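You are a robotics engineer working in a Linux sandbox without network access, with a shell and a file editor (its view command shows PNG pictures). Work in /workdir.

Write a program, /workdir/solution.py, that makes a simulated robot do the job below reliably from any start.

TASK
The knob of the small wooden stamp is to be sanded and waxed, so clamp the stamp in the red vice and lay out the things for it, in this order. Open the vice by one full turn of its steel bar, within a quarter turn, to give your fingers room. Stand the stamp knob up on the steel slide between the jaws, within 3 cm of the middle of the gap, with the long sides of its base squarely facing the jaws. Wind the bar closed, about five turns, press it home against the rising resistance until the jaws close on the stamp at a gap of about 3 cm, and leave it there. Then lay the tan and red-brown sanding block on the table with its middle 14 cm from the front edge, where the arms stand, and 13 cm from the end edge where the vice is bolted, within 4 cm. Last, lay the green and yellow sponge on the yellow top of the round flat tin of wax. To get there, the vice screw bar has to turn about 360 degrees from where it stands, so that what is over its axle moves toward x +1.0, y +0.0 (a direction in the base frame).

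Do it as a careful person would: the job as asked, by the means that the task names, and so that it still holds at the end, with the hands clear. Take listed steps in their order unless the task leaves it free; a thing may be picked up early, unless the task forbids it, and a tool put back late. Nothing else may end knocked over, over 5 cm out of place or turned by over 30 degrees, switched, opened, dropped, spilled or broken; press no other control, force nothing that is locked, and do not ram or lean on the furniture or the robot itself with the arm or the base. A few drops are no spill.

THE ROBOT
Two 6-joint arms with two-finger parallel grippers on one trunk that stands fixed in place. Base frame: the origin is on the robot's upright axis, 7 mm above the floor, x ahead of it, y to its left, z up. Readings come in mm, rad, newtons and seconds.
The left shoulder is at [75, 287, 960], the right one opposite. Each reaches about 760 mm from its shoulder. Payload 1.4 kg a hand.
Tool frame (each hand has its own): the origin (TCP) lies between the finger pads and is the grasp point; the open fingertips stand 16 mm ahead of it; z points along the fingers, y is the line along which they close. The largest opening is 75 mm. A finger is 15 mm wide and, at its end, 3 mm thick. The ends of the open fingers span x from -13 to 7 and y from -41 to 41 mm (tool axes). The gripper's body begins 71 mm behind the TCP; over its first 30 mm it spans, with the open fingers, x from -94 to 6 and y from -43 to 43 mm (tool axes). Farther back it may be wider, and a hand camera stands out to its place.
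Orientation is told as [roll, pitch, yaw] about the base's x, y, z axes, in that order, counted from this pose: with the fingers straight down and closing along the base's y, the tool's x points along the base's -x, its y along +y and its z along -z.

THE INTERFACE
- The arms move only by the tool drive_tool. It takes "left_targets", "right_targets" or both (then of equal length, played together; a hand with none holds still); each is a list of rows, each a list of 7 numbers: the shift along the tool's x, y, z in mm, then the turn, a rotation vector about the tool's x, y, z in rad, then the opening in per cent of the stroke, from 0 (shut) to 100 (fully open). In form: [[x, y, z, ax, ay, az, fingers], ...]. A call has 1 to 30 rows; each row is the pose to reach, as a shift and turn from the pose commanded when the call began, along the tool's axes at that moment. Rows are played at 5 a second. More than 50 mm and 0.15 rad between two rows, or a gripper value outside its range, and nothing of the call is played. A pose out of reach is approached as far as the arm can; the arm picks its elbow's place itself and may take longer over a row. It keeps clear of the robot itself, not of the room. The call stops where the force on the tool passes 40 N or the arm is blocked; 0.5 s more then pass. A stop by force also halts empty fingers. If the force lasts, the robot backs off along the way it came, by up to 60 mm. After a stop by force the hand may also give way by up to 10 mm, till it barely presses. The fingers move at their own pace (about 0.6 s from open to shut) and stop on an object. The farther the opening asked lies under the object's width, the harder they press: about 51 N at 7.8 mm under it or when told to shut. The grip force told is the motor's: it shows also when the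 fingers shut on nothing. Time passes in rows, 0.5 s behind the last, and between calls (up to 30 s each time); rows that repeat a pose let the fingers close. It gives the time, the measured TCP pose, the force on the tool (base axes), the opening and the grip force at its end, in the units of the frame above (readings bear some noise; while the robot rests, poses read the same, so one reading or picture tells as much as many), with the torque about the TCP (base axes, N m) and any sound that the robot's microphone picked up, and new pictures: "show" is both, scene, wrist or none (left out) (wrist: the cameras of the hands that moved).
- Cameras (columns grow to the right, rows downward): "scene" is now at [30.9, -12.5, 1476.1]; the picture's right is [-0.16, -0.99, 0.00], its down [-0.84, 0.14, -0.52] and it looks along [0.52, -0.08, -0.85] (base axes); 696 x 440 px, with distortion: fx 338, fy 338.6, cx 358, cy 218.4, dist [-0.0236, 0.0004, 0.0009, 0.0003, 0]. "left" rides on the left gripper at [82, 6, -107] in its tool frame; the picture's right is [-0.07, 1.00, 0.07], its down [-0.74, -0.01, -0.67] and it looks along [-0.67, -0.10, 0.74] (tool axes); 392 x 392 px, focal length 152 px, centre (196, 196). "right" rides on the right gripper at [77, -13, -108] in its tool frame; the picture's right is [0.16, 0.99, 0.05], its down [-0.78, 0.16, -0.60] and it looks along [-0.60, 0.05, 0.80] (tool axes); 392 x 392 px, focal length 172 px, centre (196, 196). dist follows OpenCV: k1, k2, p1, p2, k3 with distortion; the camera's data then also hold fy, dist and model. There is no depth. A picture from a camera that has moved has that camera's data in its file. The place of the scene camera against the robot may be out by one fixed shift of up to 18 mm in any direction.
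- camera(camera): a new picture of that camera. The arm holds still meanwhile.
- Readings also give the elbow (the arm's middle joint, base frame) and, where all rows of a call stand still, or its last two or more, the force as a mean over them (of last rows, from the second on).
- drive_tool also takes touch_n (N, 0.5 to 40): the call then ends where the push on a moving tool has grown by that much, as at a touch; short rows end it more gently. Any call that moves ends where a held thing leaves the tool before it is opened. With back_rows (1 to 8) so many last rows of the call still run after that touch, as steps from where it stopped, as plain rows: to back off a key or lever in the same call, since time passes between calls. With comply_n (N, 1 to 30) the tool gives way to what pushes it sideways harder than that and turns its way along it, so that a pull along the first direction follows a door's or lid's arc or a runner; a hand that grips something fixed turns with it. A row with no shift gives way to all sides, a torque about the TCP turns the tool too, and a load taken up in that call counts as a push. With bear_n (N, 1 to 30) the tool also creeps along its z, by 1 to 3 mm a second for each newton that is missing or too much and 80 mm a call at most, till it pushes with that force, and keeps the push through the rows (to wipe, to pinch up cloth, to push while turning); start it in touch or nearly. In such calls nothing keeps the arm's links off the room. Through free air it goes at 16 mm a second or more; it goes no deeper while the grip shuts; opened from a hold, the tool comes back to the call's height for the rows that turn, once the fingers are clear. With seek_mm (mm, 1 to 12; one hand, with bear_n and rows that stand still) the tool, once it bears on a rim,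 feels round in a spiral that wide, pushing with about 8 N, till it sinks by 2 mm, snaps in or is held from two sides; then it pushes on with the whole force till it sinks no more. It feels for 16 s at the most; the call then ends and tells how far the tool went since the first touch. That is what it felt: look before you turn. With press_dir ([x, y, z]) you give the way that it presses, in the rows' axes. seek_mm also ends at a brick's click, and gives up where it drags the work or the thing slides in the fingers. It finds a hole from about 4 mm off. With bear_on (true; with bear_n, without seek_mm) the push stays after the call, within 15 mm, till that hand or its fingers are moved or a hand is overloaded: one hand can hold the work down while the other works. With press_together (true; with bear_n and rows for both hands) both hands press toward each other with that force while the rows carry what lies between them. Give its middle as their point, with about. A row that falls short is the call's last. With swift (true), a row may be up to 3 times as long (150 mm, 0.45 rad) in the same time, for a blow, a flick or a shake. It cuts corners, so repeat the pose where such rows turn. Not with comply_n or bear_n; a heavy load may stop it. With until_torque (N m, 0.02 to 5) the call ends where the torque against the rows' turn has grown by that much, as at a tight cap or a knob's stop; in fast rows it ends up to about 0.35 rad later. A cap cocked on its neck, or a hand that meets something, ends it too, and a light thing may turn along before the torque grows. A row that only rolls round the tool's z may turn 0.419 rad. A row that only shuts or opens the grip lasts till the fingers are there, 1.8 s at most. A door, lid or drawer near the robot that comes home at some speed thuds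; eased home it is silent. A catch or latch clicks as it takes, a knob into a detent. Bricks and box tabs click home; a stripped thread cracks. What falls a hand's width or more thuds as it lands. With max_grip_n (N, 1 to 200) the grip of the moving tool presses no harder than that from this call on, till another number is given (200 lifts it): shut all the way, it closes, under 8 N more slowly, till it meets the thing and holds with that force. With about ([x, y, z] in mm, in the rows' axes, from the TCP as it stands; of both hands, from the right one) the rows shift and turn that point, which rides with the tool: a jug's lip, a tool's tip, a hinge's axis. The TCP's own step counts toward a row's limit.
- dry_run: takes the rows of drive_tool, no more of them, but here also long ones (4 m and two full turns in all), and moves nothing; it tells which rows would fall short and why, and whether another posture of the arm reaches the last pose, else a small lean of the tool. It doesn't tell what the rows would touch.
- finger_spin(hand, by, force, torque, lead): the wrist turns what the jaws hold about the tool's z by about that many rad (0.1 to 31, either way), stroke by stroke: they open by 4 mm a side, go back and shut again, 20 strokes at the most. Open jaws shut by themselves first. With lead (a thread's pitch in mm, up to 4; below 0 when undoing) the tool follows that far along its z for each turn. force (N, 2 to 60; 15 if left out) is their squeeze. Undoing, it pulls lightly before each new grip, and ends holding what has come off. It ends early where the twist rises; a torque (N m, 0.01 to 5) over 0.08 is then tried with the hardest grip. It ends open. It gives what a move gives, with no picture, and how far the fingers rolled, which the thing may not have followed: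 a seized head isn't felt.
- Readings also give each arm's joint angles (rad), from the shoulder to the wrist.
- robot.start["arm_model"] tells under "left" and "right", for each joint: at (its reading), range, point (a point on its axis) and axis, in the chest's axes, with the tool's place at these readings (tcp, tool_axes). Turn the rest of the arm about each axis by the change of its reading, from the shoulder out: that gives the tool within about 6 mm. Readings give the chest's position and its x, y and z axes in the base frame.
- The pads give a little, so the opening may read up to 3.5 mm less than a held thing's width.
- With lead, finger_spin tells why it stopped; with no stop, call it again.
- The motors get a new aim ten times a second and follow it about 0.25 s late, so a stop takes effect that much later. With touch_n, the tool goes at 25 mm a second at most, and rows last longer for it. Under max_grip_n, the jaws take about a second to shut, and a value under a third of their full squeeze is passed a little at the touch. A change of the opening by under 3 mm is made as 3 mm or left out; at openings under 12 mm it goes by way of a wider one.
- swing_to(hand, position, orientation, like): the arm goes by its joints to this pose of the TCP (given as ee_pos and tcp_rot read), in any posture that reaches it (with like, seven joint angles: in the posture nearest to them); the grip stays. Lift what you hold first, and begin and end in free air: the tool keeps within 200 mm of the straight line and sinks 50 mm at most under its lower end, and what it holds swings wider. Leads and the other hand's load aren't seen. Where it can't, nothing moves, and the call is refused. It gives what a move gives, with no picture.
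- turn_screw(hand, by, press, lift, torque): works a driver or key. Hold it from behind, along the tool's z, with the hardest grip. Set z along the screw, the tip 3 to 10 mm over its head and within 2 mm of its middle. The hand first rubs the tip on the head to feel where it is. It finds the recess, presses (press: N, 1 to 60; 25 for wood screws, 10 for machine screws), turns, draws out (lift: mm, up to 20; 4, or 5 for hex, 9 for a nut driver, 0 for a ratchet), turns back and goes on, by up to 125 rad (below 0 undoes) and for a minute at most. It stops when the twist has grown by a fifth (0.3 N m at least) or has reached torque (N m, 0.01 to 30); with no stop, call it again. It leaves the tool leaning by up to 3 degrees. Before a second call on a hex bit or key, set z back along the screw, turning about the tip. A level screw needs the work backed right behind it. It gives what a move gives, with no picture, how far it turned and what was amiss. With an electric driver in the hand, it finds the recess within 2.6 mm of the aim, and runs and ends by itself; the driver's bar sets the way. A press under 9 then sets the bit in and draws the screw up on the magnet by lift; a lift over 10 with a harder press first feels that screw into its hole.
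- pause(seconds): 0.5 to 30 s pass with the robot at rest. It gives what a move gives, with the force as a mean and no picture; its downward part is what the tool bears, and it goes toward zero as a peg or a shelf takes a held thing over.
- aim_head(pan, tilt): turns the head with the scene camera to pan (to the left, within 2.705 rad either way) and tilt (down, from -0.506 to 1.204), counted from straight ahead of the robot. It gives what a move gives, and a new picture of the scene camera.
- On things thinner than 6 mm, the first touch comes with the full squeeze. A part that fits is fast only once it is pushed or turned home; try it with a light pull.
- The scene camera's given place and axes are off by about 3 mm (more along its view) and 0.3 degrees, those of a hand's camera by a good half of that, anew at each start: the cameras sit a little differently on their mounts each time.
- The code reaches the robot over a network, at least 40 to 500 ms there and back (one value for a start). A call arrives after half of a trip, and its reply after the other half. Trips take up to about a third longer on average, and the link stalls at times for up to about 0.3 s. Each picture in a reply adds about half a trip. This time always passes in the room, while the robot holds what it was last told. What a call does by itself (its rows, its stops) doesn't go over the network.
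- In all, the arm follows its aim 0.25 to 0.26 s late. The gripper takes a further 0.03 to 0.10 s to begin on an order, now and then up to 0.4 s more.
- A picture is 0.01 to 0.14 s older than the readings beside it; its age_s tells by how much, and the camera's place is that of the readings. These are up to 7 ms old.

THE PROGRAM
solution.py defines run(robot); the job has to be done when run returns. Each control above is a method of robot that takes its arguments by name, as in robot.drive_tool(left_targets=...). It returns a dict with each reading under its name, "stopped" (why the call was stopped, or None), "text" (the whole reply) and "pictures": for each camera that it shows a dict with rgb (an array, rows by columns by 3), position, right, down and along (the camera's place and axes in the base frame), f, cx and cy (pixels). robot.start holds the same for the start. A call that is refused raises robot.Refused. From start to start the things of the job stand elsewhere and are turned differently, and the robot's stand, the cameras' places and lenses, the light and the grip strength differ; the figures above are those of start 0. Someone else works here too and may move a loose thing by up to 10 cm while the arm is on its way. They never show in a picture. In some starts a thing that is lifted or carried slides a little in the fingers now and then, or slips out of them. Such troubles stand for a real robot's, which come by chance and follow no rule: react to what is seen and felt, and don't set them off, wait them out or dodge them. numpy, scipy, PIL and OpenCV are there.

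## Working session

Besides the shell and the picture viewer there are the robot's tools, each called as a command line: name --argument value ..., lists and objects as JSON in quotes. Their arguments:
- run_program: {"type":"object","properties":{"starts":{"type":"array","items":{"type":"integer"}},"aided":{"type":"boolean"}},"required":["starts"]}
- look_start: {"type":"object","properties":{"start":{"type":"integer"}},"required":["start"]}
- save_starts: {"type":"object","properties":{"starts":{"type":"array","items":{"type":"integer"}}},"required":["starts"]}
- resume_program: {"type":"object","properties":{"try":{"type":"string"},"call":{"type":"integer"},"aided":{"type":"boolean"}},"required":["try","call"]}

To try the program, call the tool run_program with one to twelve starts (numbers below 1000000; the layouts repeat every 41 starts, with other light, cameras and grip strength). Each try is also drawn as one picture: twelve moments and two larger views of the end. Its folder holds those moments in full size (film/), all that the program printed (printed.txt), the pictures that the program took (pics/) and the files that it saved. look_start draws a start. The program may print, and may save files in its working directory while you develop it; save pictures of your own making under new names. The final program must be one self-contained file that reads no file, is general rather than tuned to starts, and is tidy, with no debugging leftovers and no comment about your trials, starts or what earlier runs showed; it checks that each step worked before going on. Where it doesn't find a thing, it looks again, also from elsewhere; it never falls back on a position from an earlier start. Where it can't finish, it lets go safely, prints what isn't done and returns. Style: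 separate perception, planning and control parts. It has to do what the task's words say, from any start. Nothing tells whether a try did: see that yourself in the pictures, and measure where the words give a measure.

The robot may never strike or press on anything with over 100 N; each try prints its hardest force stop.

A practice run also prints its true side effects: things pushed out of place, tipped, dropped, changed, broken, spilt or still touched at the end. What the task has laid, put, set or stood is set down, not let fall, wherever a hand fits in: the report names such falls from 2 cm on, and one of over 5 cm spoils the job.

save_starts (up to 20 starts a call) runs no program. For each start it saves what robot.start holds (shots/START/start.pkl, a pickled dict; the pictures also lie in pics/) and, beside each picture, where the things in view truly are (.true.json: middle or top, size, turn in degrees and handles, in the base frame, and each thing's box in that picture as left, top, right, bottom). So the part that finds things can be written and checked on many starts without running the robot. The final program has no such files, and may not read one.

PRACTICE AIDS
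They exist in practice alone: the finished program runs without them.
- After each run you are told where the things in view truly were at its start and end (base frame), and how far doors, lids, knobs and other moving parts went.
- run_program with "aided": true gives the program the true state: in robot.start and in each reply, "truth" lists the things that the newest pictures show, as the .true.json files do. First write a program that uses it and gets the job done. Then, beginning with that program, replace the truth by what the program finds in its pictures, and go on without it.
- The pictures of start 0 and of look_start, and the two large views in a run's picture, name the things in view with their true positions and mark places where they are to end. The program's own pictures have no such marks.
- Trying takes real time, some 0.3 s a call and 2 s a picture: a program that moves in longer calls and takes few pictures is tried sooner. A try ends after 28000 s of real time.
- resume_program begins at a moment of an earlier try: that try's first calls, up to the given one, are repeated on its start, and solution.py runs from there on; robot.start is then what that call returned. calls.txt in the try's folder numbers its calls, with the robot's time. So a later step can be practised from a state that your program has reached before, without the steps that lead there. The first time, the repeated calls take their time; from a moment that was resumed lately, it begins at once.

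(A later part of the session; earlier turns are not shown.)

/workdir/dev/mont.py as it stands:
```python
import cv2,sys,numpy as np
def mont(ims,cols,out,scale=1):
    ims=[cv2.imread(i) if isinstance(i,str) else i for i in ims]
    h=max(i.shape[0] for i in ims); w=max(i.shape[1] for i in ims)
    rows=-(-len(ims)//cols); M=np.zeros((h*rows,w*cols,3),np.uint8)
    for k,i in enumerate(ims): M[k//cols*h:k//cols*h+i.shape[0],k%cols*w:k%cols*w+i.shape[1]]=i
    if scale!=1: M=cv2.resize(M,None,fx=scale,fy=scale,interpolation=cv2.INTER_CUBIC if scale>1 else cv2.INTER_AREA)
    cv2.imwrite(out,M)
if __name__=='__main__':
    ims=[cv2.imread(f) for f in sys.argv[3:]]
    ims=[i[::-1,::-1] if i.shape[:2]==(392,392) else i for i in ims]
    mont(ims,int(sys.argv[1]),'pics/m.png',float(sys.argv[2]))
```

```bash
cd /workdir && tail -n 420 solution.py
```

```text
        arm.travel(shifted(arm.model, start, 50 * UP - 20 * self.vice.axes[:, 1]),
                   obstacles(self.work))
        arm.play([start])
        self.senses.look_anchored(arm.side)
        turned, misses = 0.0, 0
        while turn - turned > 20 * DEG and not self.home:
            went, resisted = self.stroke(sense, turn - turned)
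            turned += went
            self.home = resisted and sense == self.CLOSE and self.vice.gap < Stamp.NOMINAL[1]
            misses += resisted or went < 10 * DEG
            if misses > 5 and not self.home:
                raise Failure("the bar doesn't follow the fingers")
        return turned

    def stroke(self, sense, turn):
        """One stroke. Returns how far the bar went, and whether it ended by resisting."""
        arm, crank, vice = self.arm, self.crank, self.vice
        spoke, first, last = crank.stroke(sense, turn)
        arc = np.linspace(crank.place(arm.q)[0], first, 5)[1:]
        arm.play([crank.posture(angle, crank.CLEAR) for angle in arc])
        arm.settle(crank.posture(first, crank.CLEAR), 4)
        arm.settle(crank.posture(first, crank.DEPTH), 4, 1)
        near_stamp = sense == self.CLOSE and vice.gap < Stamp.NOMINAL[1] + 1
        resisted = self.push_round(sense, last, self.PRESS if near_stamp else self.JAM)
        expected = max(0.0, sense * (crank.pushed_to(arm.q, sense) - spoke))
        behind = np.clip(crank.place(arm.q)[0] - sense * 12 * DEG, -crank.farthest, crank.farthest)
        arm.play([crank.posture(behind, depth) for depth in (crank.DEPTH, crank.CLEAR)], step=20)
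        vice.turn_bar(sense * expected)
        went = self.see_turn(sense, expected)
        vice.turn_bar(sense * (went - expected))
        return went, resisted

    def push_round(self, sense, last, limit):
        """Follow the circle up to an angle. Returns whether the bar resisted before that.

        The fingers hardly slide on the bar, so only the push round the circle may build up.
        """
        arm, crank, vice = self.arm, self.crank, self.vice
        for _ in range(45):
            (angle, radius, _), spoke = crank.place(arm.q), crank.pushed_to(arm.q, sense)
            axes = np.array([vice.spoke(spoke + sense * math.pi / 2), vice.spoke(spoke),
                             vice.axes[:, 1]])
            force = axes @ arm.push()
            self.forces.append(force[0])
            extra = self.forces[-2:] - np.median(self.forces)
            left = sense * (last - angle)
            if extra.min() > limit:
                return True
            if left < 3 * DEG:
                break
            excess = (force - np.clip(force, (-1, -1, -1), (30, 1, 2))) @ axes
            lead = arm.aim - arm.q - arm.give(arm.q) @ excess
            ahead = angle + sense * min(left + 2 * DEG, (18 if extra[-1] < 3 else 9) * DEG)
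            if not arm.play([crank.posture(ahead, crank.DEPTH, radius) + lead], step=12):
                break
        return False

    def bar_views(self):
        arm = self.arm
        yield self.senses.look_anchored(arm.side, trust=0.4)
        yield self.senses.look("scene")
        arm.play([shifted(arm.model, arm.aim, 20 * UP - 80 * self.vice.axes[:, 1])])
        yield self.senses.look(arm.side)

    def see_turn(self, sense, expected):
        """How far the bar has turned: as the fingers' way tells, unless the pictures deny it."""
        views = []
        for view in self.bar_views():
            views.append(view)
            angle, clarity = find_bar(views, self.vice)
            short = wrap(sense * (self.vice.bar - angle), math.pi)
            if abs(short) < 20 * DEG:
                return expected
        went = expected - short % math.pi
        return went if clarity > 1.3 and went > -12 * DEG else expected


# ======================================================================================
# Control: moving the loose things
# ======================================================================================

class Mover:
    """Takes, carries, sets down and drags things. Each method tells whether it got through."""

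    SQUEEZE = {Stamp: 35.0, Block: 30.0, Sponge: 5.0}     # N
    OVERRUN = {Stamp: 8, Block: 8, Sponge: 0}       # how far past its goal it may be lowered

    def __init__(self, arms, senses, work):
        self.arms, self.senses, self.work = arms, senses, work
        self.held = None        # arm, grasp, and the thing as it lay

    def close_in(self, arm, thing, touch):
        """Come to hover over a thing, placing it by the hand's camera on the way.

        `touch(thing)` gives the posture in which the hand is to meet it. Returns the thing
        as last seen, or None if it isn't where it was.
        """
        def in_place(found):
            return found is not None and apart(found.middle, thing.middle) < 30

        q = touch(thing)
        vantage = shifted(arm.model, q, 45 * UP - 50 * arm.model.pose(q)[1][:, 2])
        arm.travel(vantage, obstacles(self.work))
        seen = self.senses.confirm(self.senses.look_anchored(arm.side), thing, rise=3)
        if not in_place(seen):
            return None
        arm.settle(shifted(arm.model, touch(seen), 40 * UP), 3)
        seen = self.senses.confirm(self.senses.look_anchored(arm.side), seen, rise=2)
        return seen if in_place(seen) else None

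    def descend(self, arm, q):
        """Come straight down to a posture, in even steps so that the fingers don't sway."""
        arm.settle(shifted(arm.model, q, 44 * UP), 1.2, 5)
        for height in (35, 26, 17):
            arm.nudge(shifted(arm.model, q, height * UP))
        return arm.settle(q) < 7

    def withdraw(self, arm, height=50):
        arm.settle(shifted(arm.model, arm.q, height * UP), 10, 2)

    def take(self, transfer, thing):
        arm, grasp, kind = self.arms[transfer.arm.side], transfer.grasp, type(thing)

        def touch(seen):
            return arm.model.solve(*grasp.tool(seen))[0]

        arm.grip(approach_opening(grasp))
        thing = self.close_in(arm, thing, touch)
        if thing is None:
            return False
        self.work.things[kind] = thing
        if self.descend(arm, touch(thing)):
            self.held = arm, Grasp.between(thing, *arm.pose, grasp.width), thing
            arm.grip(0, self.SQUEEZE[kind])
            if self.holding() and not self.rolled():
                arm.play([shifted(arm.model, arm.q, 45 * UP)], step=10)
                return self.holding()
            arm.grip(approach_opening(grasp))
            self.held = None
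        self.withdraw(arm)
        return False

    def holding(self):
        """Is the thing still in the hand? Fingers that are closing may come to rest first."""
        arm, grasp, thing = self.held
        before = 0.78 * grasp.width
        while arm.width < before:
            before = arm.width - 1
            arm.grip(0, self.SQUEEZE[type(thing)])
        if arm.width < 8:
            self.held = None
        return self.held is not None

    def rolled(self):
        """Has the held thing rolled over, so that the fingers have it by a thinner side?"""
        arm, grasp, _ = self.held
        return arm.width < 0.6 * grasp.width

    def look_past(self):
        """Look with the hand past the held thing, and correct the arm's model by the vice."""
        arm, grasp, thing = self.held
        return self.senses.look_anchored(arm.side, grasp.carried(thing, *arm.pose))

    def check_hold(self):
        """See how the held thing sits in the fingers."""
        if not self.holding():
            return False
        arm, grasp, thing = self.held
        view = self.look_past()
        seen = self.senses.see_held(view, grasp.carried(thing, *arm.pose), arm.pose)
        if seen:
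            self.held = arm, Grasp.between(seen, *arm.pose, grasp.width), thing
        return True

    def posture_for(self, goal, shift=(0, 0, 0)):
        arm, grasp, _ = self.held
        return shifted(arm.model, arm.model.solve(*grasp.tool(goal))[0], np.array(shift))

    def carry(self, goal):
        """Bring the held thing to hover over a goal."""
        arm, grasp, thing = self.held
        q = self.posture_for(goal, way_down(self.work.vice, goal)[0])
        space = obstacles(self.work, type(thing))
        for _ in range(2):
            arrived = arm.play(plan_route(arm.model, arm.aim, q, space, grasp.balls(thing)), 22)
            if not self.holding():
                return False
            if arrived or np.abs(arm.aim - q).max() < 0.15:
                arm.settle(q, 5, 2)
                return self.check_hold()
        raise Failure(f"the {arm.side} arm is held up with the {thing.NAME}")

    def set_down(self, goal):
        """Lower the held thing from over its goal until it touches, and let it go."""
        arm, grasp, thing = self.held
        _, *way, last = way_down(self.work.vice, goal)
        for shift in way:
            arm.settle(self.posture_for(goal, shift), 5)
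            self.look_past()
        arm.settle(self.posture_for(goal, last), 1.5)
        if not self.holding():
            return False
        lead, goal_z, overrun = arm.aim - arm.q, grasp.tool(goal)[0][2], self.OVERRUN[type(thing)]
        for height in np.arange(last[2] - 6, -overrun - 16, -4):
            before = arm.pose[0][2]
            arm.play([self.posture_for(goal, height * UP) + lead], step=8)
            above = arm.pose[0][2] - goal_z
            touches = height < 0 and above - height > 5 and before - arm.pose[0][2] < 1.5
            if touches or above < -overrun:
                break
        arm.play([(arm.aim + arm.q + lead) / 2])
        arm.grip(release_opening(grasp))
        self.work.things[type(thing)] = grasp.carried(thing, *arm.pose)
        self.held = None
        self.withdraw(arm)
        return True

    def put_back(self):
        """Set the held thing down where it was taken from, or close by."""
        arm, grasp, thing = self.held
        space = obstacles(self.work, type(thing))
        spot = np.r_[thing.middle[:2], self.work.vice.table_z]
        release = plan_release(arm.model, grasp, goals_around(thing, spot, (20, 40), space), space)
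        goal = release.goal if release else thing
        return self.carry(goal) and self.set_down(goal)

    def tin_gone(self, goal):
        """Was this goal on the tin, and is the tin no longer under it?"""
        arm, grasp, thing = self.held
        tin, covers = self.work.things.get(Tin), grasp.carried(thing, *arm.pose).parts()
        return tin is not None and apart(tin.p, goal.middle) < 20 and any(
            self.senses.gone(self.senses.look(camera), tin, covers)
            for camera in (arm.side, "scene"))

    def move(self, transfer, thing, goals):
        """Take a thing toward its goal, and there to the one of `goals` that then suits best."""
        if not (self.take(transfer, thing) and self.carry(transfer.goal)):
            return False
        _, grasp, _ = self.held
        release = plan_release(transfer.arm, grasp, goals, obstacles(self.work, type(thing)))
        if release is None and grasp.is_like(transfer.grasp):
            release = transfer
        if release and release.goal is not transfer.goal and not self.carry(release.goal):
            return False
        if release is None or self.rolled() or self.tin_gone(release.goal):
            self.put_back()
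            return False
        return self.set_down(release.goal)

    def drag(self, model, postures, end, thing):
        """Slide a thing along under the shut fingers, or push it over if it stands on edge."""
        arm = self.arms[model.side]
        arm.grip(0)

        def over(seen, q):
            p, R = model.pose(q)
            return model.solve(p + seen.middle - thing.middle, R)[0]

        seen = self.close_in(arm, thing, lambda seen: over(seen, postures[0]))
        if seen is None:
            return False
        postures = [over(seen, q) for q in postures]
        arm.settle(shifted(model, postures[0], 12 * UP), 3)
        press = 0.0 if thing.on_side else 6.0
        arm.bear(postures[:1], -press * UP)
        arm.bear(postures[1:], press * (0.75 * unit(end.p - thing.p) - UP))
        arm.play([arm.q], step=20)
        self.work.things[type(thing)] = replace(end, size=seen.size)
        self.withdraw(arm)
        return True


# ======================================================================================
# The job
# ======================================================================================

class Job:
    """The steps of the job. Each checks its result, and raises Failure if it can't get there."""

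    BLOCK_SPOT = (140, 130)     # from the table's front edge and from its end edge

    def __init__(self, robot):
        self.link, self.work = Link(robot), Workplace()
        self.arms = {side: Arm(self.link, side) for side in ("right", "left")}
        self.senses = Senses(self.link, {s: arm.model for s, arm in self.arms.items()}, self.work)
        self.scout = Scout(self.arms, self.senses, self.work)
        self.mover = Mover(self.arms, self.senses, self.work)
        self.models, self.winder = [], None

    def get_ready(self):
        """Find the vice and all else, and calibrate the arms."""
        scout = self.scout
        scout.clear_view()
        scout.locate_vice()
        scout.locate_table()
        arms = scout.calibrate_arms()
        self.senses.survey(scout.overview(), scout.loose)
        self.models = [arm.model for arm in arms]
        nearest = min(arms, key=lambda arm: apart(arm.model.mount, self.work.vice.hub))
        self.winder = Winder(nearest, self.senses, self.work)

    def bring(self, kind, goals, arrived):
        """Take a thing to one of `goals(thing)`, as often as it takes until it has `arrived()`."""
        for _ in range(12):
            thing = self.scout.locate(kind)
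            if self.advance(thing, goals(thing)) and arrived():
                return
        raise Failure(f"the {kind.NAME} doesn't get to its place")

    def advance(self, thing, goals):
        """Make the next move with a thing. Returns whether it was set down at a goal.

        A flat thing on its edge is first pushed over. One that can't reach a goal in any grasp
        is first put in a better place, and one that can't be grasped is dragged nearer.
        """
        space = obstacles(self.work, type(thing))
        on_edge = thing.on_side and not isinstance(thing, Stamp)
        push = plan_tipping(self.models, thing, self.work, space) if on_edge else None
        if push is None:
            direct = None if on_edge else plan_transfer(self.models, thing, goals, space)
            transfer = direct or plan_staging(self.models, thing, goals, self.work, space)
            if transfer:
                self.scout.park(but=self.arms[transfer.arm.side])
                moved = self.mover.move(transfer, thing, goals if direct else [(0, transfer.goal)])
                return moved and transfer is direct
            push = plan_drag(self.models, thing, self.work, space)
        if push is None:
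            raise Failure(f"the {thing.NAME} lies out of the hands' reach")
        self.scout.park()
        self.mover.drag(*push, thing)
        return False

    def open_vice(self):
        turned = self.winder.wind(Winder.OPEN, 2 * math.pi)
        if abs(turned - 2 * math.pi) > 45 * DEG:
            raise Failure(f"the bar went {turned / DEG:.0f} degrees instead of a full turn")

    def stand_stamp(self):
        self.bring(Stamp, lambda stamp: stamp_goals(stamp, self.work), self.stamp_stands)
        self.scout.loose.remove(Stamp)

    def stamp_stands(self):
        """Look in between the jaws: does the stamp stand there, upright and square?"""
        vice, stamp = self.work.vice, self.work.things[Stamp]
        stamp = replace(stamp, p=vice.world([*vice.local(stamp.p)[:2], vice.SLIDE_TOP]),
                        R=rot(UP * stamp.yaw))
        for view in self.scout.gap_views(self.models):
            seen = self.senses.confirm(view, stamp, rise=2, tilt=0.08, least=0.3)
            if (seen and seen.tilt < 12 * DEG and abs(wrap(seen.yaw - vice.yaw, math.pi)) < 16 * DEG
                    and apart(seen.p, vice.world([0, -vice.gap / 2, 0])) < 27):
                self.work.things[Stamp] = seen
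                return True
        return False

    def close_vice(self):
        vice = self.work.vice
        before = vice.gap
        self.scout.park(but=self.winder.arm)
        self.winder.wind(Winder.CLOSE, 2 * math.pi * (vice.gap - 23) / vice.PITCH)
        if not self.winder.home:
            raise Failure("the jaws meet no resistance")
        self.work.things[Stamp].p += vice.axes[:, 1] * (before - vice.gap) * vice.scale
        if not self.stamp_stands():
            raise Failure("the stamp isn't to be seen upright and square between the jaws")

    def lay_block(self):
        spot = self.work.spot(*self.BLOCK_SPOT)

        def goals(block):
            return goals_around(block, spot, (10, 20), obstacles(self.work, Block))

        def arrived():
            block = self.scout.locate(Block)
            return not block.on_side and apart(block.middle, spot) < 27

        self.bring(Block, goals, arrived)

    def lay_sponge(self):
        def tin_by(sponge):
            covered = sponge.parts()[0][:, 2].min() > self.work.vice.table_z + 15
            return self.work.things[Tin] if covered else self.scout.locate(Tin)

        def goals(sponge):
            return goals_around(sponge, tin_by(sponge).top, (), obstacles(self.work, Sponge))

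        def arrived():
            sponge = self.scout.locate(Sponge)
            return not sponge.on_side and apart(sponge.middle, tin_by(sponge).p) < 20

        self.bring(Sponge, goals, arrived)

    def stand_clear(self):
        """Set down what is still held, and take both hands away from the work."""
        if self.mover.held:
            with suppress(Failure, self.link.robot.Refused):
                self.mover.put_back()
        if not self.mover.held:
            with suppress(Failure, self.link.robot.Refused):
                self.scout.park()


def run(robot):
    job = Job(robot)
    steps = [("finding the work", job.get_ready),
             ("opening the vice", job.open_vice),
             ("standing the stamp in the vice", job.stand_stamp),
             ("closing the vice", job.close_vice),
             ("laying out the sanding block", job.lay_block),
             ("laying the sponge on the tin", job.lay_sponge)]
    try:
        while steps:
            steps[0][1]()
            steps.pop(0)
        print("The job is done.")
    except (Failure, robot.Refused) as trouble:
        print(f"Stopped: {trouble}.")
    finally:
        if steps:
            print(f"Not done: {', '.join(name for name, _ in steps)}.")
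        job.stand_clear()
```

```bash
cd /workdir && cat > dev/t50.py <<'E'
import cv2
from mont import mont
ims=[]
for d,names in (('046_start303',['563_left','568_left','592_left','613_left']),('046_start306',['643_left','665_left','670_left','706_left'])):
    for n in names:
        im=cv2.imread(f'runs/{d}/pics/{n}.png'); cv2.putText(im,d[-3:]+' '+n,(2,14),0,.5,(255,255,255),1); ims.append(im)
mont(ims,4,'pics/m2.png',1)
E
python3 dev/t50.py
```

```text
(no output)
```

View /workdir/pics/m2.png

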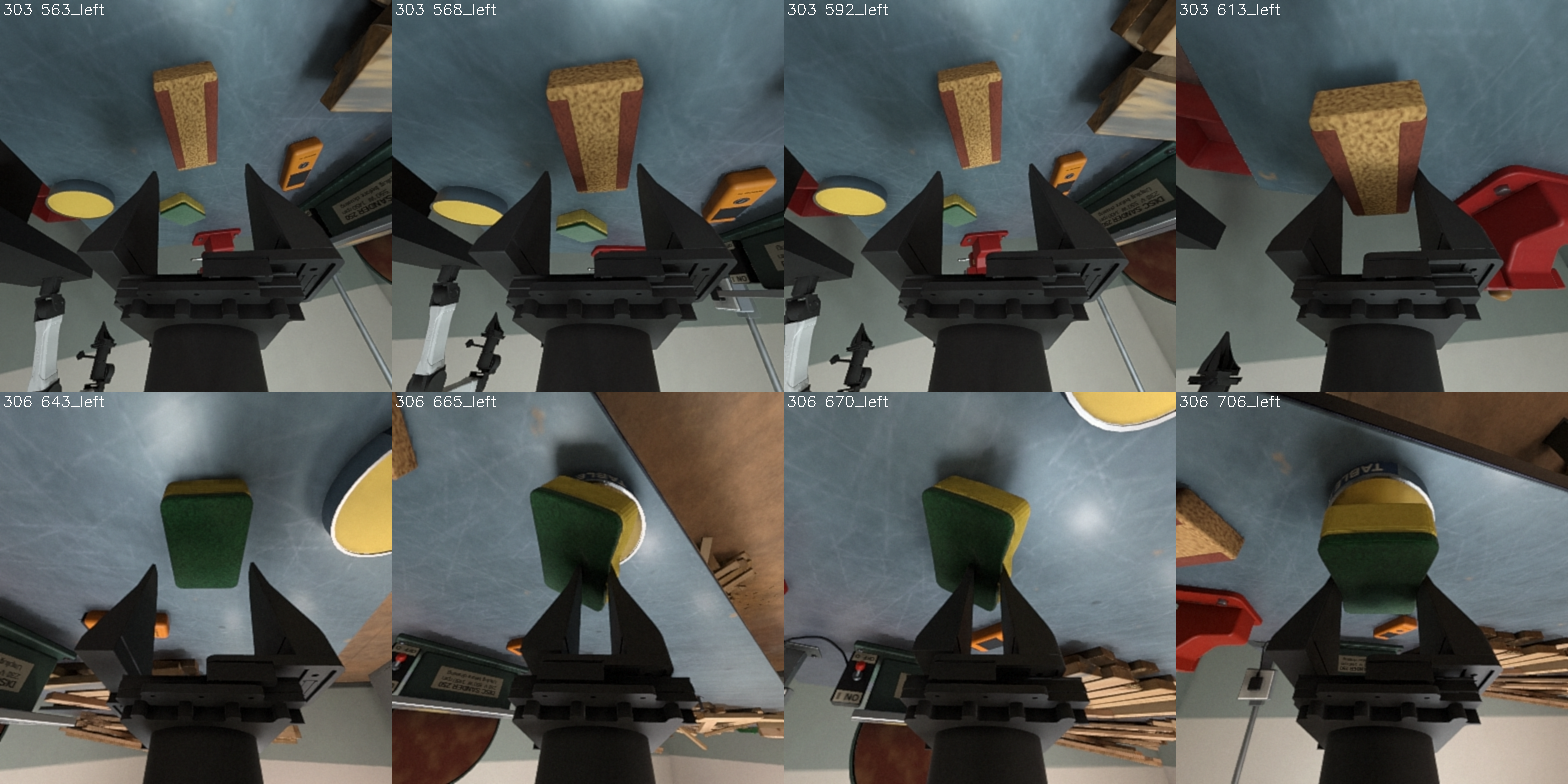

